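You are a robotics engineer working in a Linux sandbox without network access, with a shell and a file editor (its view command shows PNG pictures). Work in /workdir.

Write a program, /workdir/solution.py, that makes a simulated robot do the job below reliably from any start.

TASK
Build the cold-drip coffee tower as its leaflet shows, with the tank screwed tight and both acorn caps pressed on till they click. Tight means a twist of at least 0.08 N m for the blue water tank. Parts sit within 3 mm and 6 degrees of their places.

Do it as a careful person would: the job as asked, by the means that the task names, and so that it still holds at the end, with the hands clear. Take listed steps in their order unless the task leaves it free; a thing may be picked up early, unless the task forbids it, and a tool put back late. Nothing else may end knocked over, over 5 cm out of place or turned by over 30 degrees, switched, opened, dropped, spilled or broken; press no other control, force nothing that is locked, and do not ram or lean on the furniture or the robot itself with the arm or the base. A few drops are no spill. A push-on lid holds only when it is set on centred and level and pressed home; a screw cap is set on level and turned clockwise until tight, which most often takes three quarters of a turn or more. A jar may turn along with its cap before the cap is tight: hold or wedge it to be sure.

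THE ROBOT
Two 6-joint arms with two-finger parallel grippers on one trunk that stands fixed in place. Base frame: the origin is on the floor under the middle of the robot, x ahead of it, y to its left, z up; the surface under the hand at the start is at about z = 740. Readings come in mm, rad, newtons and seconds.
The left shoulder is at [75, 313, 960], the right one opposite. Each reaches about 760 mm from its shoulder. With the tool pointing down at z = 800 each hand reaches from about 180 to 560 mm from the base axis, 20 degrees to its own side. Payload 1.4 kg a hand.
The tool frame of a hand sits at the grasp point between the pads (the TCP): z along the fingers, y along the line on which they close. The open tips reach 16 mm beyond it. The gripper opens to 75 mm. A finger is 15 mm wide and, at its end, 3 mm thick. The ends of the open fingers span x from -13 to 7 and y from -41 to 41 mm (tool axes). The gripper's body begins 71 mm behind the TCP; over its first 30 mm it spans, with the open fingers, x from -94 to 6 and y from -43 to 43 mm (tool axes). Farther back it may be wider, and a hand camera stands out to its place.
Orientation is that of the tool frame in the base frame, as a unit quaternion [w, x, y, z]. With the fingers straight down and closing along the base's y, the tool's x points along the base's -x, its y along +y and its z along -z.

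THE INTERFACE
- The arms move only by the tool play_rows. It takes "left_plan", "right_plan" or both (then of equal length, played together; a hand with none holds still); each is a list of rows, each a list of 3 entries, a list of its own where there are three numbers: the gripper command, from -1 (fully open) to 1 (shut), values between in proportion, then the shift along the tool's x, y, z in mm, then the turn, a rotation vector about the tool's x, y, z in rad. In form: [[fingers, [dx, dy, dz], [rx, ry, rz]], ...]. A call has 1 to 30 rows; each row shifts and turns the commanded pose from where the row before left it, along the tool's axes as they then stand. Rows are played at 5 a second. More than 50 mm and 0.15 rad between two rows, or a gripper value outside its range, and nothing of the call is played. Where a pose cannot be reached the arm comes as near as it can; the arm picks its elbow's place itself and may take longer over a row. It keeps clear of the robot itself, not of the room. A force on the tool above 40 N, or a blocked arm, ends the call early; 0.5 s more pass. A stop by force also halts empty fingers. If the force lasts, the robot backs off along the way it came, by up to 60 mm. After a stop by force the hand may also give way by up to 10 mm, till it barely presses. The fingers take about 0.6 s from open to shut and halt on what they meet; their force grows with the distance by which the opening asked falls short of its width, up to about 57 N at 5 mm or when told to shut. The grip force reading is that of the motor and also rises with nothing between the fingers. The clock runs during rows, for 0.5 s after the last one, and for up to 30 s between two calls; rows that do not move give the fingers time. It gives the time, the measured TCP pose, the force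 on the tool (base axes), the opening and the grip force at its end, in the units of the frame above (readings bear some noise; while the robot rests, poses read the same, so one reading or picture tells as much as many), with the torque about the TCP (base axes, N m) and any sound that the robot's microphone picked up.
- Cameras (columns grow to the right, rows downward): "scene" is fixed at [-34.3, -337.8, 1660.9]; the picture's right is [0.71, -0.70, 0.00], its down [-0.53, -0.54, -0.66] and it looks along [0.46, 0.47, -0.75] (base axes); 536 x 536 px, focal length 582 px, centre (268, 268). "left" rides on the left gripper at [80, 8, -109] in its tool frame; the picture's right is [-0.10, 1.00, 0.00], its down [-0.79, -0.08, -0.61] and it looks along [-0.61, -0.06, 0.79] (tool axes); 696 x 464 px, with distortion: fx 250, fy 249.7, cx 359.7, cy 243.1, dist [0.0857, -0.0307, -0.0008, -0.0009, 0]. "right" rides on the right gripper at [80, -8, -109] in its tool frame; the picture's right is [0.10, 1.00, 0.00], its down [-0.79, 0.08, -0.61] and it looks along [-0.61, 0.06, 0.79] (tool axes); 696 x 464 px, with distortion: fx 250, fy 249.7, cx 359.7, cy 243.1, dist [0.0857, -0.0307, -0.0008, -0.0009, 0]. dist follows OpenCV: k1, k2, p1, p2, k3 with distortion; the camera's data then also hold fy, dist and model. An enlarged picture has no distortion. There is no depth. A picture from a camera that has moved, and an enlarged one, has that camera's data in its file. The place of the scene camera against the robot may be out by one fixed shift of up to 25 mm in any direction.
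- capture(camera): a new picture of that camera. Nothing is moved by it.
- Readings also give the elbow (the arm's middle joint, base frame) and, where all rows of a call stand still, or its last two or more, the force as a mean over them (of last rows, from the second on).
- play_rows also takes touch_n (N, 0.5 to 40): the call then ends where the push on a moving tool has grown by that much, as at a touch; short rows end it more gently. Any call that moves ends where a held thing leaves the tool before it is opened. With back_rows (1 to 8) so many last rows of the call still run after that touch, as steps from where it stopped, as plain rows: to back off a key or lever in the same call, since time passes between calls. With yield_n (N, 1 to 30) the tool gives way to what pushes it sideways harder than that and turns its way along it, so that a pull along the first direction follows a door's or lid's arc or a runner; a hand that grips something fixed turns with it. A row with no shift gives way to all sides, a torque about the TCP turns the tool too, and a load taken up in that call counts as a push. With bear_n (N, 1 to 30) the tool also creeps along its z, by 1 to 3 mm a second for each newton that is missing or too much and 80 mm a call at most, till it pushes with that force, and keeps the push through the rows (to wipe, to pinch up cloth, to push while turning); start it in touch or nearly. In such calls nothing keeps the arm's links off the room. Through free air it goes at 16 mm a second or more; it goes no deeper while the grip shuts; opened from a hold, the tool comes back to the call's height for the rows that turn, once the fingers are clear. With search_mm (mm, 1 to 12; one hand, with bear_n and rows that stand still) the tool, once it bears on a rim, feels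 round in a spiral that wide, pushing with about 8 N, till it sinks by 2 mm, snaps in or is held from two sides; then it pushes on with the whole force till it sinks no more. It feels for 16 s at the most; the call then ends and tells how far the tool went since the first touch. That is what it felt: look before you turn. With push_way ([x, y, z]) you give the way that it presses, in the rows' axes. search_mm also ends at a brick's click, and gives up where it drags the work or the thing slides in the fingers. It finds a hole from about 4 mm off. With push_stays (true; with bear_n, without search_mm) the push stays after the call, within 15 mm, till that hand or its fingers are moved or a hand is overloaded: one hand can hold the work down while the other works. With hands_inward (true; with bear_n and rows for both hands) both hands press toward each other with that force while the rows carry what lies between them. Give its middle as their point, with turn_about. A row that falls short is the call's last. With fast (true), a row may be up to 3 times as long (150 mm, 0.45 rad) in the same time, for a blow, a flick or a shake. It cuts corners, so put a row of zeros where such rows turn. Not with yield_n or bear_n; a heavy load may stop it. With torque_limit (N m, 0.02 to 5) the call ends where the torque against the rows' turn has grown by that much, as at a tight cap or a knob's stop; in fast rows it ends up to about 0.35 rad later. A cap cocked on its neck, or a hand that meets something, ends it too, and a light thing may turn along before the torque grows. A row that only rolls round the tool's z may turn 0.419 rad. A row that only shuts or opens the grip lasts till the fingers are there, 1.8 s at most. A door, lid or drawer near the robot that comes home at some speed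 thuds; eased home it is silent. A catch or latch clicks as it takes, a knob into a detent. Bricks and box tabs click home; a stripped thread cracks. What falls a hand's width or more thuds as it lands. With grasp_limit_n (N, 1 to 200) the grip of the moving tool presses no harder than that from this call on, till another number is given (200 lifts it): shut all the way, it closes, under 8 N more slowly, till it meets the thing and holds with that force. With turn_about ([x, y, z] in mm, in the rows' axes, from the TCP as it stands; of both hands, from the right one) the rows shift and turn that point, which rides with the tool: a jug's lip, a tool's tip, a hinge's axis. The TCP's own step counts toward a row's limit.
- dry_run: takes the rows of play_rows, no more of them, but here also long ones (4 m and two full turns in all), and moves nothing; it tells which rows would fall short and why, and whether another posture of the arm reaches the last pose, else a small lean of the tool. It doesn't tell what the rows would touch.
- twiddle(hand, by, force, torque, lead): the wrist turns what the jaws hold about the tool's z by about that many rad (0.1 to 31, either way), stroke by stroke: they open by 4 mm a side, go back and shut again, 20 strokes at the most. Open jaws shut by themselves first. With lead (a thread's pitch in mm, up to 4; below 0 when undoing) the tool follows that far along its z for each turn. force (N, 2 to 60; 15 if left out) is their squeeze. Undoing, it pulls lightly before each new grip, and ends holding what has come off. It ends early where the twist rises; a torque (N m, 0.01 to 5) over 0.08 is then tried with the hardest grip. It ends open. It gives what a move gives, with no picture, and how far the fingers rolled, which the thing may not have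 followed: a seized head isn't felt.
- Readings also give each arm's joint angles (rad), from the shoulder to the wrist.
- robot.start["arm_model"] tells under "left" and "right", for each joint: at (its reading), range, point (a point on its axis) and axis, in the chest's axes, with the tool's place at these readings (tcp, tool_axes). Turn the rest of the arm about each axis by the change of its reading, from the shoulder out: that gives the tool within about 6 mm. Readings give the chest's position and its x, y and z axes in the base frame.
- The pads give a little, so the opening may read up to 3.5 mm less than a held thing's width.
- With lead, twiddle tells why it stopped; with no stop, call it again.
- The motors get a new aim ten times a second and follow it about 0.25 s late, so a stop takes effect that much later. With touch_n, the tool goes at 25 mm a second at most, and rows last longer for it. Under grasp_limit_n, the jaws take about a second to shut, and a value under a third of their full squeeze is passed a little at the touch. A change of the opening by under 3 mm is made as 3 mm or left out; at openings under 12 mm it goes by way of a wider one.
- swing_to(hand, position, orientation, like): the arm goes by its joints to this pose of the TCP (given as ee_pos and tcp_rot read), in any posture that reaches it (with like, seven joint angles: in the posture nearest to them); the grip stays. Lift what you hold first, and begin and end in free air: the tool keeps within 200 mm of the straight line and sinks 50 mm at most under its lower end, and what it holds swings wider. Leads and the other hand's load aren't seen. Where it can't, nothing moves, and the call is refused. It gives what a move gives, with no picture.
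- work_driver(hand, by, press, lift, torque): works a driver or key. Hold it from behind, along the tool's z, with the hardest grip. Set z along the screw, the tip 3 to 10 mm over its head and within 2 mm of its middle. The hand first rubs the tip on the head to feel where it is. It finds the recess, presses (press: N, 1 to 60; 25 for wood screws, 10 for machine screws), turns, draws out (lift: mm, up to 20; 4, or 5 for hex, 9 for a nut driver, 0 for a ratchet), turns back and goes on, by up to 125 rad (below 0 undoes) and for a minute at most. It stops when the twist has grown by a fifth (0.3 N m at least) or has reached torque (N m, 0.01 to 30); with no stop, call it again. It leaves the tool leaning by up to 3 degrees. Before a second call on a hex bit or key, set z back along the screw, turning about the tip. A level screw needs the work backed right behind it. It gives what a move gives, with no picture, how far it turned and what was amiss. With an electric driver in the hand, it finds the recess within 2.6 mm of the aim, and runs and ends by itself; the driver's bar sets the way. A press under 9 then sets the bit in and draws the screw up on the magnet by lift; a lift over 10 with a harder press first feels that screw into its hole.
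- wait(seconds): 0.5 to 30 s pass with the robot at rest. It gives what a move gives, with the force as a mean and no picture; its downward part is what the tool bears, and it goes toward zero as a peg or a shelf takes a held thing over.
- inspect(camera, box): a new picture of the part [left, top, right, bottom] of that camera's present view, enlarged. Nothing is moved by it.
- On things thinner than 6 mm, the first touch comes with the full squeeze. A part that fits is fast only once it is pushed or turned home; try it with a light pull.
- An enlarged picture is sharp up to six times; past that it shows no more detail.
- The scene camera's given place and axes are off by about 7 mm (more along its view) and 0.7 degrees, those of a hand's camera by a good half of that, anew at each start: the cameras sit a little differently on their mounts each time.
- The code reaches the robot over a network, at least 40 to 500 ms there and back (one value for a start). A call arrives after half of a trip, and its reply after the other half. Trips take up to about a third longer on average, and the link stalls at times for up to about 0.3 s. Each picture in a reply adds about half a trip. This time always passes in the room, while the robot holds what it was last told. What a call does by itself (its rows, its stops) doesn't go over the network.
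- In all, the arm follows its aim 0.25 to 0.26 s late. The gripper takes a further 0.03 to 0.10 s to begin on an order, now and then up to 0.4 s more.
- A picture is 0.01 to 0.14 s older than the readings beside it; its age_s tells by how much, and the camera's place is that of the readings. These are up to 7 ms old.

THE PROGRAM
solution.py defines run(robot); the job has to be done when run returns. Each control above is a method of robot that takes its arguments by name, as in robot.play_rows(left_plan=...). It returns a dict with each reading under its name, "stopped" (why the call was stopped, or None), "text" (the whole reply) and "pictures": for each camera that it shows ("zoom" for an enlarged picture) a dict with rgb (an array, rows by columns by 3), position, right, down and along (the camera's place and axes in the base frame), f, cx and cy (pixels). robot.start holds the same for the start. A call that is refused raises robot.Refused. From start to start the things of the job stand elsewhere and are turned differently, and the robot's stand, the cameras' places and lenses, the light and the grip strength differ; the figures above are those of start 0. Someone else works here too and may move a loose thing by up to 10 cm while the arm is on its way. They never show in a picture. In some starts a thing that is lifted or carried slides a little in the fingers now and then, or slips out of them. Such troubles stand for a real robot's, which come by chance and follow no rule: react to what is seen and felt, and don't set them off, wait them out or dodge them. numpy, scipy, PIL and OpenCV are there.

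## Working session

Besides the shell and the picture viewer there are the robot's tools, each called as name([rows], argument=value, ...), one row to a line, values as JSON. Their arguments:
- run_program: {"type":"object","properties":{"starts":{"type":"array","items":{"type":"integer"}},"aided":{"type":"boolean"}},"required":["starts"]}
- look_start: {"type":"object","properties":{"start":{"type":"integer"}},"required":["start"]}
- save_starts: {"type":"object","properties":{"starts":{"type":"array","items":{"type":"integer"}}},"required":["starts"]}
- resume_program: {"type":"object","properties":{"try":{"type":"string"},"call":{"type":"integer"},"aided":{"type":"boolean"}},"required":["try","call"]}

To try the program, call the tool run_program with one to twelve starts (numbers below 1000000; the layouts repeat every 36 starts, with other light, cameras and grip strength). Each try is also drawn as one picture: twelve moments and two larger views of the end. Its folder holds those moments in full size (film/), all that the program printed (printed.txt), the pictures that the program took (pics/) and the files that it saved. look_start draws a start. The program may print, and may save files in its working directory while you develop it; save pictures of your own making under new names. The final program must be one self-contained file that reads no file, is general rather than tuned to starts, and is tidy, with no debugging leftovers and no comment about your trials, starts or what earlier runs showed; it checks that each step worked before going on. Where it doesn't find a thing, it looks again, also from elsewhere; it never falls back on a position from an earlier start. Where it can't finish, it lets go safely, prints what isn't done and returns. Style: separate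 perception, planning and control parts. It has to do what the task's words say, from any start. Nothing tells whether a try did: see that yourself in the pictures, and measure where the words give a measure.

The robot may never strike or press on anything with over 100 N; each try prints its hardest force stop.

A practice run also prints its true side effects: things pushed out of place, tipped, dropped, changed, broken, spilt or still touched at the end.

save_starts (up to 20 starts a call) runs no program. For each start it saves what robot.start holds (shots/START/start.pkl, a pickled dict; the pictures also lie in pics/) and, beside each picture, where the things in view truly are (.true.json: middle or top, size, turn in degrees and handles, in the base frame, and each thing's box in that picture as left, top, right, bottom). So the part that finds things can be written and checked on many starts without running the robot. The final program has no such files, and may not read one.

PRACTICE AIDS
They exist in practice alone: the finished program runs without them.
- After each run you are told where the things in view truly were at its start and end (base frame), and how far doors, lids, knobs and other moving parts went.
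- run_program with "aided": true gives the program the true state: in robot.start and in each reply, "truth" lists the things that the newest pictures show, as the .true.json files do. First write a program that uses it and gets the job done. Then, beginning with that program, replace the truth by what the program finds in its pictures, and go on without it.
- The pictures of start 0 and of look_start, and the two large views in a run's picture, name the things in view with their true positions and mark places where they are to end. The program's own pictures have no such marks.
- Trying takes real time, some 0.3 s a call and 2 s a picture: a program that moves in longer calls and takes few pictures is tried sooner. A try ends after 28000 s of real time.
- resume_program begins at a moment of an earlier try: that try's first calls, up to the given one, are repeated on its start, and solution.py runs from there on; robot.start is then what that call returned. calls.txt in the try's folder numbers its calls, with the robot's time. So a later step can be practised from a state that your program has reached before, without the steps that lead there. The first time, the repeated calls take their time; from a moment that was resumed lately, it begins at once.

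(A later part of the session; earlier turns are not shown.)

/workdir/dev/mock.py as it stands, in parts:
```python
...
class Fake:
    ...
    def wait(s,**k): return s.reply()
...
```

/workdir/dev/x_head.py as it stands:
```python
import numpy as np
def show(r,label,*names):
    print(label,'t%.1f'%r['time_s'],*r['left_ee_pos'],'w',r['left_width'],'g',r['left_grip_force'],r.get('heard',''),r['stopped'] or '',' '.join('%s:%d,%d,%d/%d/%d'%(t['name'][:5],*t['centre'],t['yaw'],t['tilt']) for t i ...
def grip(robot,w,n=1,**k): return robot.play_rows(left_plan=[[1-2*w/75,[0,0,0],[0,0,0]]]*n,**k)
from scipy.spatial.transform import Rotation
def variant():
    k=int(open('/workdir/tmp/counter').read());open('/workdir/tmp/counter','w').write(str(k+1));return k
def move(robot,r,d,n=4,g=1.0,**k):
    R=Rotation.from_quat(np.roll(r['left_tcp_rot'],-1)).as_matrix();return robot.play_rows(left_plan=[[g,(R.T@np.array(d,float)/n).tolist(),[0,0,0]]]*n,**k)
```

```bash
cd /workdir && for k in 017 018 019 020 021 022; do echo == $k; sed -n '/^def run/,$p' runs/${k}_start13/solution.py | tail -n +2 | cut -c1-170 | head -9 | awk -v k=$k 'k!="022"'; cut -c1-330 runs/${k}_start13/printed.txt | head -8; done; python3 dev/jolts.py 023 | grep -E "two-pin|start" | cut -c1-120
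```

```text
== 017
    show(robot.wait(seconds=1),'wait','two-pin')
    for w in (14,17,20,23,26,29,32): show(grip(robot,w),w,'two-pin')
wait t402.5 473.7 162.4 821.6 w 17.4 g 6.7   two-p:554,259,813/-82/0 two-p:479,155,813/-103/4
14 t403.6 473.7 162.4 821.6 w 17.4 g 6.9   two-p:554,259,813/-82/0 two-p:479,155,813/-103/4
17 t404.7 473.6 162.0 821.6 w 16.6 g 57.2   two-p:554,259,813/-82/0 two-p:479,155,813/-103/4
20 t406.3 482.3 164.2 834.0 w 20.4 g 0.2   two-p:561,263,813/-80/3 two-p:484,164,813/-91/0
23 t407.9 480.6 163.8 830.9 w 23.4 g 0.1   two-p:559,267,813/-71/0 two-p:484,164,813/-90/0
26 t409.1 478.5 163.8 829.3 w 26.4 g 0.1   two-p:559,267,813/-71/0 two-p:484,164,813/-90/0
29 t410.7 477.4 163.9 828.1 w 29.4 g 0.1   two-p:559,267,813/-71/0 two-p:484,164,813/-90/0
32 t412.2 477.4 163.9 828.1 w 32.4 g 0.1   two-p:559,267,813/-71/0 two-p:484,164,813/-90/0
== 018
    k=variant();r=robot.start
    if k==0:
        r=move(robot,r,(0,0,16),grasp_limit_n=20);show(r,'lifted','two-pin');show(grip(robot,32),'open','two-pin')
    if k==1:
        r=move(robot,r,(-5,5,0),grasp_limit_n=20);show(r,'back','two-pin');show(grip(robot,32),'open','two-pin')
    if k==2:
        show(grip(robot,32,grasp_limit_n=200),'open','two-pin')
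    for i in range(4):
        grip(robot,0,2,grasp_limit_n=30);show(grip(robot,32),'again','two-pin')
lifted t402.4 472.5 162.1 834.5 w 16.9 g 20.6   two-p:554,259,813/-82/0 two-p:478,155,826/-103/3
open t403.6 471.0 162.4 834.7 w 31.9 g 0.1   two-p:554,259,813/-71/1 two-p:481,149,819/-119/10
again t407.2 470.9 163.8 834.3 w 31.9 g 0.0   two-p:554,258,813/-69/0 two-p:479,156,813/-114/2
again t410.6 471.2 163.1 834.8 w 31.8 g 0.0   two-p:554,258,813/-69/0 two-p:479,154,813/-114/0
again t414.0 471.1 162.3 835.4 w 31.8 g 0.1   two-p:554,258,813/-69/0 two-p:480,154,813/-114/0
again t417.2 473.7 162.5 837.4 w 31.8 g 0.0   two-p:554,258,813/-69/0 two-p:480,154,813/-115/0
== 019
    k=variant();r=robot.start
    if k==0:
        r=move(robot,r,(0,0,16),grasp_limit_n=20);show(r,'lifted','two-pin');show(grip(robot,32),'open','two-pin')
    if k==1:
        r=move(robot,r,(-5,5,0),grasp_limit_n=20);show(r,'back','two-pin');show(grip(robot,32),'open','two-pin')
    if k==2:
        show(grip(robot,32,grasp_limit_n=200),'open','two-pin')
    for i in range(4):
        grip(robot,0,2,grasp_limit_n=30);show(grip(robot,32),'again','two-pin')
back t402.4 472.7 164.1 822.8 w 16.9 g 20.6   two-p:554,259,813/-82/0 two-p:478,155,815/-103/3
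open t403.6 469.3 164.6 820.3 w 31.9 g 0.1   two-p:558,258,813/-72/1 two-p:478,157,813/-95/0
again t406.8 469.2 166.5 820.2 w 31.9 g 0.1   two-p:557,258,813/-72/0 two-p:477,157,813/-96/0
again t410.0 468.6 166.2 820.6 w 31.9 g 0.1   two-p:557,258,813/-72/0 two-p:477,157,813/-97/0
again t413.4 468.9 166.5 820.3 w 31.9 g 0.1   two-p:557,258,813/-72/0 two-p:477,157,813/-97/0
again t416.6 468.9 166.4 820.3 w 31.9 g 0.1   two-p:557,258,813/-72/0 two-p:477,157,813/-97/0
== 020
    k=variant();r=robot.start
    if k==0:
        r=move(robot,r,(0,0,16),grasp_limit_n=20);show(r,'lifted','two-pin');show(grip(robot,32),'open','two-pin')
    if k==1:
        r=move(robot,r,(-5,5,0),grasp_limit_n=20);show(r,'back','two-pin');show(grip(robot,32),'open','two-pin')
    if k==2:
        show(grip(robot,32,grasp_limit_n=200),'open','two-pin')
    for i in range(4):
        grip(robot,0,2,grasp_limit_n=30);show(grip(robot,32),'again','two-pin')
open t401.9 473.7 162.0 821.6 w 32.4 g 0.0   two-p:554,259,813/-60/1 two-p:530,114,814/-93/63
again t405.5 473.8 162.8 821.5 w 31.9 g 0.1   two-p:554,258,813/-60/0 two-p:567,84,749/-128/90
again t409.1 473.8 162.8 821.5 w 31.9 g 0.0   two-p:554,258,813/-60/0 two-p:567,84,749/-128/90
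again t412.7 473.7 162.6 821.4 w 31.9 g 0.1   two-p:554,258,813/-60/0 two-p:567,84,749/-128/90
again t416.3 473.7 162.5 821.4 w 31.9 g 0.0   two-p:554,258,813/-60/0 two-p:567,84,749/-128/90
== 021
    r=robot.start
    r=move(robot,r,(0,0,40),grasp_limit_n=20);r=move(robot,r,(60,-70,0),6);r=move(robot,r,(0,0,-45),6);show(r,'moved','two-pin','base')
    show(grip(robot,32),'open','two-pin','base');show(robot.wait(seconds=0.5),'w','two-pin');show(robot.wait(seconds=2),'w','two-pin')
moved t406.4 533.7 91.9 823.9 w 16.9 g 20.2   tower:515,208,753/-127/0 two-p:554,259,813/-82/0 two-p:539,84,817/-103/3
open t407.8 533.7 92.0 824.1 w 31.9 g 0.0   tower:515,208,753/-127/0 two-p:554,259,813/-82/0 two-p:537,86,801/-103/0
w t409.1 533.7 92.0 824.1 w 31.9 g 0.0   two-p:554,259,813/-82/0 two-p:536,86,801/-103/0
w t412.1 533.7 92.0 824.1 w 31.9 g 0.2   two-p:554,259,813/-82/0 two-p:536,86,801/-103/0
== 022

0 7: z0 t1>0 y0,0 | z2 t2>0 y-96,-20 | z0 t1>0 y0,0 | z0 t0>0 y0,0 | z0 t2>0 y0,0 | z0 t0>0 y0,0 | z0 t1>0 y0,0 | z0 t2>0 y0,-35 | 
12 0: z6 t0>0 y0,0 | z4 t1>0 y0,0 | z6 t1>0 y0,9 | z4 t1>0 y0,0 | z5 t1>0 y0,0 | z4 t1>0 y0,0 | z6 t1>0 y0,0 | z5 t1>0 y0,1 | 
12 6: z2 t2>1 y0,72 | z7 t2>0 y0,-2 | z3 t1>0 y0,1 | z7 t0>104 y0,-33 |
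023_start0
  942 screw_tight/open hand 2 two-pin p[-4 -2  0] y4 t5>0 socket po[-9 -4 -1] y7 t1>0
  952 screw_tight/open hand 0 two-pin p[-7 -2 -1] y1 t8>0 two-pin p[ 6  3 -1] y5 t7>0
  962 screw_tight/open hand 0 two-pin p[-8 -2 -1] y3 t8>0 two-pin p[ 6  3 -1] y5 t7>0
  973 screw_tight/open hand 0 two-pin p[-8 -3 -1] y4 t8>0 two-pin p[ 6  3 -1] y6 t7>0
  984 screw_tight/open hand 1 two-pin p[-6 -2 -1] y3 t7>0 two-pin p[ 4  3 -1] y3 t6>0
023_start11
  1009 screw_tight/open hand 0 two-pin p[4 1 0] y5 t5>0 round-hol[ 1  1 -1] y7 t2>0
  1019 screw_tight/open hand 0 two-pin p[-7  0 -1] y6 t7>0 two-pin p[ 7  1 -1] y6 t7>0
  1029 screw_tight/open hand 1 two-pin p[-6  0 -1] y3 t7>0 two-pin p[ 5  1 -1] y3 t6>0
  1039 screw_tight/open hand 0 two-pin p[-7 -1 -1] y5 t7>0 two-pin p[ 6  1 -1] y6 t7>0
023_start13
  902 screw_tight/open hand 1 two-pin p[ 0 -1  0] y7 t1>2 two-pin p[ 1 -1  0] y-12 t1>2
023_start14
  224 pick/shut hand 2 two-pin p[4 2 0] y-5 t0>1
  278 pick/shut hand 2 two-pin p[3 3 1] y4 t0>1
023_start17
  809 screw_tight/open hand 2 two-pin p[3 1 0] y3 t0>4 round-hol[2 1 0] y3 t0>4
023_start18
  1039 screw_tight/open hand 2 two-pin p[-7  5 -1] y3 t9>0 two-pin p[ 6 -4 -1] y4 t8>0
  1056 screw_tight/open hand 0 two-pin p[-4  2 -1] y3 t5>0 round-hol[-1  0 -1] y7 t0>0
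023_start3
  970 screw_tight/open hand 2 two-pin p[-3  3  0] y2 t4>0 socket po[-6  6 -2] y12 t1>0
  984 screw_tight/open hand 2 two-pin p[-7  3 -1] y3 t7>0 two-pin p[ 4 -3 -1] y9 t6>0
  995 screw_tight/open hand 0 two-pin p[-9  4 -1] y5 t9>0 two-pin p[ 6 -6 -1] y11 t9>0
  1006 screw_tight/open hand 0 two-pin p[-7  4 -1] y3 t9>0 two-pin p[ 6 -5 -1] y1 t9>0
  1022 screw_tight/open hand 4 two-pin p[-7  3 -1] y2 t9>0 two-pin p[ 6 -6 -1] y4 t9>0
023_start4
  1041 screw_tight/open hand 2 two-pin p[ 4 -2 -1] y-1 t8>5 round-hol[ 5 -4 -1] y1 t6>4
023_start6
  1038 screw_tight/open hand 0 two-pin p[-6 -3 -1] y4 t8>0 two-pin p[ 4  3 -1] y1 t6>0
  1048 screw_tight/open hand 1 two-pin p[-7 -2 -1] y1 t8>0 two-pin p[ 5  3 -1] y-1 t6>0
023_start7
```

```bash
cd /workdir
cat dev/x_head.py > solution.py; cat >> solution.py <<'E'
def run(robot):
    robot.wait(seconds=1)
    for w in (14,17,20): r=grip(robot,w)
    show(r,20,'two-pin')
    for i in range(3): r=robot.wait(seconds=1);show(r,'wait','two-pin')
    for i in range(3): r=move(robot,r,(3,2.4,0),2,g=1-40/75);show(r,'push','two-pin')
    show(grip(robot,32),'open','two-pin')
E
```

```text
(no output)
```

resume_program(try="016_start13", call=271, aided=true)

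```text
start 13: the program ran to its end; ended at 417 s after 11 calls; force stops 0; side effects: none; picture: runs/024_start13/film.png
truly, at the start (base frame, mm): tower base middle [515.0, 208.0, 753.0], turned -127.0 degrees; cork pad middle [444.0, 622.0, 756.0], turned -126.0 degrees; small carafe middle [383.0, 512.0, 770.0], turned -107.0 degrees; carafe funnel middle [331.0, 383.0, 750.0], turned -109.0 degrees; two-pin post middle [690.0, 45.0, 809.0], turned -85.0 degrees; two-pin post middle [696.0, -15.0, 809.0], turned -85.0 degrees; round-hole shelf middle [500.0, 482.0, 757.0], turned -93.0 degrees; brass collar middle [354.0, 297.0, 747.0], turned -61.0 degrees; amber brew cup middle [336.0, 195.0, 770.0], turned -93.0 degrees; stemmed filter middle [375.0, 135.0, 765.0], turned -90.0 degrees; drip dish middle [356.0, 65.0, 747.0], turned -113.0 degrees; socket post middle [701.0, -74.0, 798.0], turned -85.0 degrees; socket post middle [707.0, -134.0, 798.0], turned -85.0 degrees; square-hole shelf middle [593.0, 476.0, 757.0], turned -93.0 degrees; drip valve middle [488.0, 2.0, 772.0], turned -89.0 degrees; tank lid middle [402.0, -197.0, 752.0], turned -101.0 degrees
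truly, at the end (base frame, mm): tower base middle [522.0, 215.0, 753.0], turned -126.0 degrees; cork pad middle [521.0, 215.0, 754.0], turned -128.0 degrees; small carafe middle [522.0, 215.0, 789.0], turned -137.0 degrees; carafe funnel middle [523.0, 215.0, 821.0], turned -136.0 degrees; two-pin post middle [559.0, 267.0, 813.0], turned -71.0 degrees; two-pin post middle [484.0, 163.0, 813.0], turned -91.0 degrees; round-hole shelf middle [500.0, 482.0, 757.0], turned -93.0 degrees; brass collar middle [354.0, 297.0, 747.0], turned -61.0 degrees; amber brew cup middle [336.0, 195.0, 770.0], turned -93.0 degrees; stemmed filter middle [375.0, 135.0, 765.0], turned -90.0 degrees; drip dish middle [356.0, 65.0, 747.0], turned -113.0 degrees; socket post middle [699.0, -74.0, 798.0], turned -83.0 degrees; socket post middle [705.0, -133.0, 798.0], turned -83.0 degrees; square-hole shelf middle [593.0, 476.0, 757.0], turned -93.0 degrees; drip valve middle [488.0, 2.0, 772.0], turned -89.0 degrees; tank lid middle [402.0, -197.0, 752.0], turned -101.0 degrees
20 t406.3 482.3 164.2 834.0 w 20.4 g 0.2   two-p:561,263,813/-80/3 two-p:484,164,813/-91/0
wait t408.2 482.0 164.3 833.7 w 20.4 g 0.0   two-p:559,267,813/-71/0 two-p:484,163,813/-90/0
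wait t410.1 482.0 164.3 833.7 w 20.4 g 0.1   two-p:559,267,813/-71/0 two-p:484,163,813/-90/0
wait t411.9 482.0 164.3 833.7 w 20.4 g 0.0   two-p:559,267,813/-71/0 two-p:484,163,813/-90/0
push t413.4 478.5 165.8 827.3 w 20.4 g 0.1   two-p:559,267,813/-71/0 two-p:481,162,813/-91/3
push t414.7 479.4 165.3 825.9 w 20.4 g 0.1   two-p:559,267,813/-71/0 two-p:482,162,813/-91/3
push t416.0 481.5 167.3 825.6 w 20.4 g 0.1   two-p:559,267,813/-71/0 two-p:483,163,813/-91/0
open t417.2 480.8 167.4 825.1 w 32.4 g 0.1   two-p:559,267,813/-71/0 two-p:484,163,813/-91/0
```

```bash
cd /workdir && wc -l src/* && cat src/70_job.py
```

```text
   163 src/10_geometry.py
   211 src/20_shapes.py
   109 src/30_kit.py
   137 src/40_perception.py
   178 src/41_fit.py
   145 src/42_calibration.py
    56 src/43_finder.py
   180 src/44_scene.py
   212 src/50_planning.py
   155 src/60_control.py
   385 src/70_job.py
  1931 total


# ======================================================================================
# The job
# ======================================================================================

# Tool poses (x, y, z, then tilt, heading and roll in degrees) from which the cameras cover the table.
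SURVEY = {
    "left": [(300, 330, 980, 10, 60, 10), (380, 270, 940, 0, 20, 0), (330, 190, 1030, 25, 15, -25),
             (370, 70, 950, 5, -35, 0), (480, 140, 960, 15, 25, 20), (430, 200, 1060, 35, -50, -30),
             (480, 330, 950, 15, -40, -20), (470, 460, 960, 20, 50, -10), (330, 380, 1040, 15, -15, 15),
             (360, 500, 950, 5, 5, 0)],
    "right": [(340, -260, 950, 5, 15, 0), (480, -230, 960, 20, 10, -15), (400, -200, 1060, 35, 65, 30),
              (500, -150, 960, 25, 60, 20), (360, -10, 1000, 15, 50, 15), (450, 20, 970, 25, 10, 0),
              (470, -60, 960, 20, -10, -20), (380, -110, 940, 0, -15, 0), (300, -120, 970, 10, -25, -15),
              (330, -260, 1040, 20, 5, 15)],
}
SQUEEZE = [12]
WHOLE_VIEW, NEAR_VIEW = [0, 0, 696, 464], [165, 0, 555, 260]


def survey_poses(hand):
    return [tool_pose(row[:3], *np.multiply(row[3:], DEG)) for row in SURVEY[hand]]


class Builder:
    def __init__(self, robot):
        self.hands = {name: Hand(name, robot.start) for name in HANDS}
        self.arms = {name: Arm(robot, hand, list(self.hands.values())) for name, hand in self.hands.items()}
        self.scene = Scene(self.hands)
        self.eyes = Eyes(robot, self.scene)

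    def other(self, arm):
        return self.arms[OTHER[arm.hand.name]]

    def rest_joints(self, arm):
        return arm.hand.joints_for(tool_pose((290, 420 * SIDE[arm.hand.name], 1020), 15 * DEG, 0))[0]

    def travel(self, arm, joints):
        """Takes an arm to a posture through free air."""
        arm.regain_step()
        route = Planner(self.scene, arm.hand).path(joints)
        if route is None:
            raise Setback(f"no free way for the {arm.hand.name} arm")
        arm.follow(route, Arm.BRISK)
        arm.hand.deviation = np.zeros(6)

    def go(self, arm, joints):
        """Takes an arm to a posture once the other one is out of its way."""
        self.rest(self.other(arm))
        self.travel(arm, joints)

    def rest(self, arm):
        if travel(arm.hand.joints - self.rest_joints(arm)) > 40:
            self.travel(arm, self.rest_joints(arm))

    def survey(self):
        """Calibrates both arms and finds the kit."""
        wide, near = [], []
        self.arms["right"].follow([self.rest_joints(self.arms["right"])], Arm.BRISK)
        for name, arm in self.arms.items():
            for tool in survey_poses(name):
                arm.follow([solve_joints(name, tool)[0]], Arm.BRISK)
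                posture = copy.copy(arm.hand)
                wide.append(self.eyes.view(posture, WHOLE_VIEW))
                near.append(self.eyes.view(posture, NEAR_VIEW))
            locate_camera(arm.hand, wide[-len(SURVEY[name]):])
        share, spots = Calibration(list(self.hands.values()), wide).solve()
        self.scene.add_leaflet(spots)
        self.scene.take_stock(near)
        self.seek()
        self.scene.add_holders()
        self.scene.begin_tower()

    def sweep(self, shift):
        """Views of the table from those poses of the survey, shifted, that the arms can take."""
        views = []
        for name, arm in self.arms.items():
            for tool in survey_poses(name) if not self.scene.held_by(arm.hand) else []:
                joints, room = arm.hand.joints_for(shifted(tool, shift))
                if room > Planner.LEAST_ROOM and Planner(self.scene, arm.hand, [self.other(arm).hand]).is_roomy(joints):
                    arm.jaws = -1.0
                    self.go(arm, joints)
                    views.append(self.eyes.view(copy.copy(arm.hand), NEAR_VIEW))
                    self.scene.place_camera(views[-1])
        return views

    def seek(self):
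        """Looks from new places till nothing of the kit is missing."""
        for shift in ((-15, 25, -10), (20, -30, -25)):
            if self.scene.missing():
                self.scene.take_stock(self.sweep(shift))
        if self.scene.missing():
            raise Setback(f"not found: {', '.join(self.scene.missing())}")

    def hold(self, arm, thing, doubt):
        """Notes that a thing rides with a hand, and by how much (mm) it may have slid between the jaws."""
        spread = (doubt, 0.4, doubt, 0.4 * doubt, 2 * doubt, 0.6 * doubt)
        thing.settle(thing.pose, spread, arm.hand, arm.hand.pose @ pose(PINCH))

    def check_standing(self, arm, thing, doubt=2.0):
        self.scene.stand(thing, thing.pose, doubt)
        fit = self.eyes.look([arm.hand], apply(thing.pose, thing.shape.skin), [[thing]])
        if fit.support(thing) < 0.5:
            raise Lost(thing)

    def pick(self, arm, thing, tool):
        part = PARTS[thing.name]
        grip = inverse(thing.pose) @ tool
        arm.jaws = 1 - 2 * open_width(thing) / FULL_OPENING
        self.go(arm, arm.hand.joints_for(backed_off(tool))[0])
        self.check_standing(arm, thing)
        arm.steer(thing.pose @ grip, PINCH, 1.2, 1.0)
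        arm.shut(part.squeeze)
        self.check_grip(arm, thing)
        local = inverse(arm.hand.pose) @ thing.pose
        thing.settle(arm.hand.pose @ shifted(local, (0, -apply(local, apply(grip, PINCH))[1], 0)), np.zeros(6))
        self.hold(arm, thing, 2.0)
        arm.slide(shifted(arm.hand.pose, LIFT * UP))
        self.check_held(arm, thing)

    def check_grip(self, arm, thing):
        if not arm.grips(PARTS[thing.name].width):
            raise Lost(thing)

    def check_held(self, arm, thing):
        self.check_grip(arm, thing)
        self.hold(arm, thing, 2.0)
        fit = self.eyes.look([arm.hand], apply(thing.pose, thing.shape.skin), [[thing]])
        if fit.support(thing) < 0.35:
            raise Setback(f"the {thing.name} isn't seen in the hand")

    def look_at_tower(self, arm, thing, step, doubt=1.0):
        """Measures the tower and the part for a step with both cameras; gives the part's way to its seat."""
        self.scene.straighten()
        if thing.parent is arm.hand:
            self.check_grip(arm, thing)
            self.hold(arm, thing, doubt)
        points = np.vstack([apply(frame, thing.shape.skin) for frame in (thing.pose, self.scene.seat(*step)[0])])
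        tower = [part for part in self.scene.tower.values() if part is not thing and part.name not in BURIED]
        fit = self.eyes.look([arm.hand, self.other(arm).hand], points, [tower, [thing]])
        if fit.support(*tower) < 0.3:
            raise Setback("the tower isn't seen")
        if fit.support(thing) < 0.35:
            raise Setback(f"the {thing.name} isn't seen at the tower")
        return self.scene.seat(*step)[0][:3, 3] - thing.position

    def watch(self, arm, thing, seat, host):
        """Brings the other hand's camera to where it sees a thing and its seat from the side."""
        helper, part = self.other(arm), PARTS[thing.name]
        mouth = apply(seat, circle(min(thing.shape.radius, 25), part.depth + 3, 8)[:, :3])
        screens = arm.hand.solids() + [(body.shape, body.pose) for body in self.scene.things if body not in (thing, host)]
        planner = Planner(self.scene, helper.hand)
        seated = shifted(arm.hand.pose, seat[:3, 3] - thing.position)
        swings = np.arange(-60, 61, 30) * DEG if thing.name == "tank" else [0]
        for tool in [backed_off(seated), *(turned(seated, swing * UP, seat[:3, 3]) for swing in swings)]:
            planner.avoid(arm.hand.at(arm.hand.joints_for(tool)[0]))
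        joints = planner.watch_post(mouth, screens, (arm.hand.pose @ arm.hand.mount)[:3, 3])
        if joints is None:
            raise Setback("no place to watch from")
        helper.jaws = -1.0
        self.travel(helper, joints)

    def tool_for(self, arm, thing, step, height):
        """The tool's pose that has a held thing upright at a height over its seat."""
        seat, period = self.scene.seat(*step)[0], PARTS[thing.name].period
        yaw = yaw_of(upright(thing.pose))
        if period:
            yaw += wrapped(yaw_of(seat) - yaw, period)
        return pose(seat[:3, 3] + height * UP, yaw * UP) @ inverse(thing.pose) @ arm.hand.pose

    def station(self, step):
        part = PARTS[step[0]]
        return Station(self.scene.seat(*step)[0], part.depth + HOVER, part.period, True)

    def carry(self, arm, thing, station):
        """Brings a held thing over a station."""
        grip = inverse(thing.pose) @ arm.hand.pose
        tool = Planner(self.scene, arm.hand, [thing, self.other(arm).hand]).best_turn(thing, grip, station)[1]
        if tool is None:
            raise Setback(f"the {thing.name} can't be put down as it is held")
        rise = station.frame[2, 3] + station.rise - (tool @ inverse(grip))[2, 3]
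        self.go(arm, arm.hand.joints_for(shifted(tool, rise * UP))[0])

    def set_down(self, arm, thing, station):
        """Stands a held thing on the table."""
        self.carry(arm, thing, station)
        self.check_held(arm, thing)
        frame = pose(station.frame[:3, 3], upright(thing.pose)[:3, :3])
        tool = frame @ inverse(thing.pose) @ arm.hand.pose
        arm.steer(shifted(tool, 5 * UP), PINCH, 3, 2)
        arm.slide(shifted(tool, -4 * UP), Arm.CREEP)
        arm.open(open_width(thing))
        self.scene.stand(thing, frame)
        arm.slide(backed_off(arm.hand.pose))

    def lower(self, arm, thing, step, height):
        """Lowers a held thing to a height over its seat; gives the way that it is then seen to have left."""
        mouth = self.scene.seat(*step)[0][2, 3] + PARTS[thing.name].entry
        arm.lower(self.tool_for(arm, thing, step, height), apply(inverse(arm.hand.pose), thing.position), mouth)
        return self.look_at_tower(arm, thing, step)

    def insert(self, arm, thing, step):
        """Lowers a held thing into its seat, checking on it just over the mouth, just inside it and at the end."""
        part = PARTS[thing.name]
        self.look_at_tower(arm, thing, step, 2.0)
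        arm.slide(self.tool_for(arm, thing, step, part.depth + 13))
        for _ in range(6):
            end = drop_height(thing.name, inverse(thing.pose) @ arm.hand.pose) + part.proud + 0.7
            way = self.lower(arm, thing, step, part.entry + 7)
            if -way[2] > part.entry + 4 and norm(way[:2]) > 1:
                self.lower(arm, thing, step, part.entry + 3)
            way = self.lower(arm, thing, step, max(part.entry - 5, end))
            if end + 1 < -way[2] < part.entry - 2:
                way = self.lower(arm, thing, step, end)
            if -way[2] < end + 1.6 and norm(way[:2]) < 8:
                return
            arm.slide(shifted(arm.hand.pose, max(part.entry + 9 + way[2], 0) * UP))
            self.look_at_tower(arm, thing, step, 2.0)
        raise Setback(f"the {thing.name} doesn't go in")

    def press(self, arm, point, hardest):
        """Pushes down at a point on the tool, ever harder, till something snaps; tells whether it did."""
        tool, push, arm.heard = arm.hand.pose, 0, ""
        while push < hardest and not arm.heard:
            arm.bear(3, point, tool)
            push += 3
        arm.ease()
        return "snap" in arm.heard or "click" in arm.heard

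    def press_dome(self, arm, cap, step):
        """Presses a cap that sits on its pin home, with the fingertips astride its dome; tells whether it clicked."""
        astride = PINCH + (0, 0, 7.5)
        tool = shifted(arm.hand.pose, cap.position + DOME_CENTRE * UP - apply(arm.hand.pose, astride))
        arm.open(12.5)
        arm.slide(shifted(tool, 30 * UP))
        arm.slide(shifted(tool, 14 * UP))
        arm.lower(shifted(tool, -1.5 * UP), astride, apply(tool, astride)[2])
        clicked = self.press(arm, astride, 33)
        arm.slide(backed_off(arm.hand.pose))
        arm.open(open_width(cap))
        self.look_at_tower(arm, cap, step)
        return clicked

    def screw_tight(self, arm, tank, step):
        """Turns the tank clockwise, stroke by stroke, till it holds against the twist."""
        planner = Planner(self.scene, arm.hand, [tank])
        first, last = planner.swing(tank, 1), planner.swing(tank, -1)
        middle = shifted(self.tool_for(arm, tank, step, 0), -self.scene.seat(*step)[0][:3, 3])
        foot, angle = inverse(middle)[:3, 3], 0.0
        base = self.scene.tower["base", 0]
        yaw = yaw_of(base.pose)
        for stroke in range(26):
            tool, twists = pose(tank.position, angle * UP) @ middle, []
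            arm.bear(3, foot, tool)
            count = int((angle - last) / (15 * DEG)) + 1
            for _ in range(count):
                tool = arm.turn((last - angle) / count, foot, tool)
                twists.append(arm.twist())
                if twists[-1] > 0.6 or sum(twist > 0.16 for twist in twists) > 1:
                    break
            arm.ease()
            arm.open(FULL_OPENING)
            self.look_at_tower(arm, tank, step)
            print("   twists", np.multiply(twists, 100).astype(int), "base turned %.1f" % ((yaw_of(base.pose) - yaw) / DEG), SQUEEZE, arm.heard)
            if max(twists) > 0.16 or tank.position[2] - self.scene.seat(*step)[0][2, 3] < 0.3:
                SQUEEZE[0] += 6
            if abs(yaw_of(base.pose) - yaw) > 15 * DEG or "crack" in arm.heard or SQUEEZE[0] > 40:
                return
            arm.trace([pose(tank.position, swing * UP) @ middle for swing in np.linspace(last, first, 20)], Arm.BRISK)
            angle = first
            arm.steer(pose(tank.position, angle * UP) @ middle, PINCH, 1.2, 2.0)
            arm.shut(SQUEEZE[0])

    def let_go(self, arm, thing, step):
        """Leaves a thing in its seat, and checks that it sits there."""
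        if arm.jaws > 0.99:
            arm.shut(3)
            arm.open(open_width(thing))
        arm.slide(backed_off(arm.hand.pose))
        way = self.look_at_tower(arm, thing, step)
        if -way[2] > PARTS[thing.name].proud + 2:
            raise Lost(thing)

    def draw(self, arm, shelf, pull):
        """Draws a shelf along its tray by its middle hole."""
        tool = Planner(self.scene, arm.hand, [shelf]).hook(shelf, pull)
        if tool is None:
            raise Setback(f"the {shelf.name} is out of reach")
        grip = inverse(shelf.pose) @ tool
        arm.jaws = -1.0
        self.go(arm, arm.hand.joints_for(shifted(tool, 35 * UP))[0])
        self.check_standing(arm, shelf)
        arm.shut(10)
        arm.steer(shifted(shelf.pose @ grip, 14 * UP), PINCH, 1.5, 3)
        arm.steer(shelf.pose @ grip, PINCH, 3, 1.5, tries=4)
        arm.slide(shifted(shelf.pose @ grip, pull))
        self.scene.stand(shelf, shifted(shelf.pose, pull))
        arm.slide(shifted(arm.hand.pose, 45 * UP))
        arm.open(FULL_OPENING)
        self.check_standing(arm, shelf, 6)

    def relay(self, thing, step):
        """Brings a thing to where the left hand can take it."""
        name, end = step
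        if name == "square-hole shelf" and thing.position[2] > TABLE_Z + 6:
            near_end = min(apply(self.scene.tray, [(0, 63, 12), (0, -63, 12)]), key=lambda end: end[0])
            if norm(near_end - thing.position) > 30:
                return self.draw(self.arms["left"], thing, (near_end - thing.position) * LEVEL)
        if name.endswith("post"):
            if end < 0:
                raise Setback(f"the {name} is out of reach")
            self.build((name, -end))
            post = self.scene.tower.pop((name, -end))
            return self.scene.stand(post, post.pose)
        for arm in reversed(self.arms.values()):
            planner = Planner(self.scene, arm.hand, [thing, self.other(arm).hand])
            for station in planner.free_spots(thing)[:40] if planner.best_grip(thing) is not None else []:
                tool = planner.best_grip(thing, station)
                if tool is not None:
                    self.pick(arm, thing, tool)
                    return self.set_down(arm, thing, station)
        raise Setback(f"the {name} is out of reach")

    def fetch(self, step):
        """Takes the part for a step into a hand that can put it in, unless one has it already."""
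        for arm in self.arms.values():
            for thing in self.scene.held_by(arm.hand):
                return arm, thing
        for _ in range(3):
            things = sorted(self.scene.loose(step[0]), key=lambda thing: norm(thing.position - SHOULDER["left"]))
            for arm, thing in itertools.product(self.arms.values(), things):
                tool = Planner(self.scene, arm.hand, [thing, self.other(arm).hand]).best_grip(thing, self.station(step))
                if tool is not None:
                    self.pick(arm, thing, tool)
                    return arm, thing
            self.relay(things[0], step)
        raise Setback(f"the {step[0]} is out of reach")

    def build(self, step):
        arm, thing = self.fetch(step)
        self.carry(arm, thing, self.station(step))
        self.watch(arm, thing, *self.scene.seat(*step))
        self.insert(arm, thing, step)
        self.scene.tower[step] = thing
        self.scene.straighten()
        clicked = False
        if thing.name == "acorn cap" and step[1] > 0:
            clicked = self.press(arm, apply(inverse(arm.hand.pose), thing.position), 21)
        if thing.name == "tank":
            self.screw_tight(arm, thing, step)
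        self.let_go(arm, thing, step)
        if thing.name == "acorn cap" and not clicked:
            self.press_dome(arm, thing, step)

    def get_clear(self, arm):
        """Draws a hand back into free air: upward with what it still holds, else open and backward."""
        arm.call("wait", seconds=1)
        for thing in self.scene.held_by(arm.hand):
            if not arm.grips(PARTS[thing.name].width):
                self.scene.forget(thing)
        away = shifted(arm.hand.pose, LIFT * UP)
        if not self.scene.held_by(arm.hand):
            arm.open(min(arm.hand.opening + 2 * JAW_GAP * (arm.jaws > 0.99), FULL_OPENING))
            away = backed_off(arm.hand.pose)
        if not Planner(self.scene, arm.hand).is_roomy(arm.hand.joints):
            tools = [blend(arm.hand.pose, away, share) for share in (1, 0.7, 0.4)]
            arm.slide(next((tool for tool in tools if arm.hand.joints_for(tool)[1] > 0.02), arm.hand.pose))

    def recover(self, setback):
        """Gets the hands clear after a setback, and gives up what is no longer where it was taken to be."""
        for arm in self.arms.values():
            self.get_clear(arm)
        if isinstance(setback, Lost) and not isinstance(setback.thing.parent, Hand):
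            self.scene.forget(setback.thing)

    def accomplish(self, step):
        for _ in range(4):
            try:
                self.seek()
                return self.build(step)
            except Setback as setback:
                print(f"{setback}; trying again")
                self.recover(setback)
        raise Setback(f"the {step[0]} can't be put in")
```

```bash
cd /workdir && cat src/60_control.py
```

```text
# ======================================================================================
# Control: the joints are springs with friction, so the command has to lead the wanted pose
# ======================================================================================

class Arm:
    """Moves one hand by rows, and keeps track of the joint angles that it is commanded to."""
    STIFFNESS = np.array([80.0, 80.0, 80.0, 10.0, 10.0, 10.0]) * 1000
    FRICTION_LAG = np.array([4.0, 12.0, 7.0, 7.0, 4.0, 4.0]) / 1000
    BRISK, GENTLE, CREEP = 36.0, 12.0, 4.0  # mm a row
    GAIN = 0.45  # the share of a miss that one call corrects
    STRIDE = 2.5  # a step down
    STALL, STALL_IN_AIR = 11.0, 25.0  # how far the command may go down while the tool stands still
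    TURN_WEIGHT = 2.5  # what a turn of the tool counts against a turn of a joint
    MM_PER_RAD = 300.0
    MOST_ROWS = 30

    def __init__(self, robot, hand, hands):
        self.robot, self.hand, self.hands = robot, hand, hands
        self.command, self.jaws, self.in_step = hand.joints, -1.0, True
        self.trim, self.heard = np.zeros(6), ""

    def call(self, control, **arguments):
        reply = getattr(self.robot, control)(**arguments)
        for hand in self.hands:
            hand.read(reply)
        self.heard += str(reply.get("heard", ""))
        return reply

    def steps(self, route):
        """The tool's steps, in its own axes, between sets of joint angles."""
        tools = [forward(self.hand.name, joints) for joints in route]
        return [inverse(first) @ last for first, last in zip(tools, tools[1:])]

    def play(self, commands, **options):
        """Plays a row for each set of joint angles; a call that ends early leaves the command where the arm is."""
        name, commands = self.hand.name, np.clip(commands, JOINT_LOW + 0.005, JOINT_HIGH - 0.005)
        for start in range(0, len(commands), self.MOST_ROWS):
            some = commands[start:start + self.MOST_ROWS]
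            rows = [[self.jaws, step[:3, 3].tolist(), rotvec(step).tolist()] for step in self.steps([self.command, *some])]
            reply = self.call("play_rows", **{f"{name}_plan": rows}, **options)
            self.command = some[-1]
            if reply["stopped"] or "out of reach" in reply["text"]:
                self.command, self.in_step = self.hand.joints, False
                raise Setback(f"the {name} arm stopped: {reply['stopped'] or 'out of reach'}")

    def follow(self, route, pace):
        """Goes through sets of joint angles, easing in and out."""
        route = np.vstack([np.linspace(first, last, 8) for first, last in zip([self.command, *route], route)])
        lengths = [max(norm(step[:3, 3]), self.MM_PER_RAD * norm(rotvec(step))) for step in self.steps(route)]
        marks = np.r_[0, np.cumsum(np.add(lengths, 1e-6))]
        count = int(marks[-1] / pace) + 3
        strides = np.minimum(np.minimum(np.arange(count), np.arange(count)[::-1]) + 1, 3)
        reached = np.cumsum(strides) / strides.sum() * marks[-1]
        self.play(np.array([np.interp(reached, marks, angles) for angles in route.T]).T)

    def regain_step(self):
        """Makes the command known again after a call has ended early; the hand has to be in free air."""
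        if not self.in_step:
            tool = forward(self.hand.name, self.hand.joints)
            self.command, self.in_step = self.hand.joints, True
            self.call("swing_to", hand=self.hand.name, position=tool[:3, 3].tolist(),
                      orientation=np.roll(Rotation.from_matrix(tool[:3, :3]).as_quat(), 1).tolist(),
                      like=np.insert(self.hand.joints, 2, 0).tolist())

    def trace(self, tools, pace):
        """Goes through poses, leading each joint by its friction and by what it has lately fallen short."""
        route = np.array([self.hand.joints_for(tool)[0] for tool in tools])
        self.follow(route + self.trim + self.FRICTION_LAG * np.tanh(np.gradient(route, axis=0) * len(route) / 0.005), pace)
        self.trim = self.trim + 0.15 * np.clip(route[-1] - self.hand.joints, -0.012, 0.012)

    def slide(self, tool, pace=GENTLE):
        """Goes in a straight line to a pose."""
        self.trace([blend(self.hand.pose, tool, share) for share in np.linspace(0, 1, 6)], pace)

    def jacobian(self, point):
        """How a point that rides with the tool moves with the joints."""
        twists = self.hand.joint_twists()
        return twists[:3] + np.cross(twists[3:].T, apply(self.hand.pose, point)).T

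    def correction(self, shift, point, tool):
        """A small change of the joints that shifts a point on the tool, while the tool turns toward a pose."""
        rows = np.vstack([self.jacobian(point), self.TURN_WEIGHT * self.hand.joint_twists()[3:]])
        wanted = np.r_[shift, self.TURN_WEIGHT * self.GAIN * rotvec(tool @ inverse(self.hand.pose))]
        return np.linalg.solve(rows.T @ rows + np.eye(6), rows.T @ wanted)

    def nudge(self, shift, point, tool):
        self.play([self.command + self.correction(shift, point, tool)])

    def bear(self, push, point, tool):
        """Pushes down harder by some newtons at a point on the tool, and keeps it over where a pose has it."""
        lead = -push * self.jacobian(point)[2] / self.STIFFNESS
        self.follow([self.command + lead + self.correction(self.GAIN * self.miss(tool, point) * LEVEL, point, tool)], self.GENTLE)

    def turn(self, angle, point, tool):
        """Turns the tool on from a pose about the upright through a point on it, and gives the new pose."""
        goal = turned(tool, angle * UP, apply(tool, point))
        step = self.hand.joints_for(goal)[0] - self.hand.joints_for(tool)[0]
        self.follow([self.command + step + self.correction(self.GAIN * self.miss(tool, point) * LEVEL, point, tool)], self.BRISK)
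        return goal

    def miss(self, tool, point):
        """The way from a point on the tool to where a pose has it."""
        return apply(tool, point) - apply(self.hand.pose, point)

    def steer(self, tool, point, across, high, tries=14):
        """Brings a point on the tool to where a pose has it, within tolerances across and in height."""
        self.slide(tool)
        for _ in range(tries):
            miss = self.miss(tool, point)
            if norm(miss[:2]) < across and abs(miss[2]) < high:
                return True
            self.nudge(miss * (0.6, 0.6, 0.9), point, tool)
        return False

    def lower(self, tool, point, mouth):
        """Lowers a point on the tool to where a pose has it, most closely on line at the height of a mouth.

        Where something holds it up, it stops and takes the push off again. Tells whether it got there.
        """
        lowest, behind = np.inf, 0.0
        for _ in range(50):
            miss, height = self.miss(tool, point), apply(self.hand.pose, point)[2] - mouth
            if miss[2] > -0.5:
                return True
            if height < lowest - 1.2:
                lowest, behind = height, 0.0
            if behind > (self.STALL if height < 2 else self.STALL_IN_AIR):
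                break
            stride = self.STRIDE * (norm(miss[:2]) < 0.9 + 0.3 * abs(height))
            self.nudge(self.GAIN * miss * LEVEL - stride * UP, point, tool)
            behind += stride
        self.nudge(behind * UP, point, tool)
        return False

    def ease(self):
        """Takes all push and twist off the tool."""
        self.follow([self.hand.joints], self.GENTLE)

    def twist(self):
        """The clockwise twist (N m) about the upright that the last joint puts out, its own friction included."""
        lead = self.command[5] - self.hand.joints[5]
        return -self.STIFFNESS[5] / 1000 * lead / self.hand.joint_twists()[5, 5]

    def grips(self, width):
        return -4.5 < self.hand.opening - width < 2.5 and self.hand.squeeze > 4

    def open(self, width):
        self.jaws = 1 - 2 * width / FULL_OPENING
        self.play([self.command], grasp_limit_n=200)

    def shut(self, squeeze):
        self.jaws = 1.0
        self.play([self.command] * 2, grasp_limit_n=squeeze)
```

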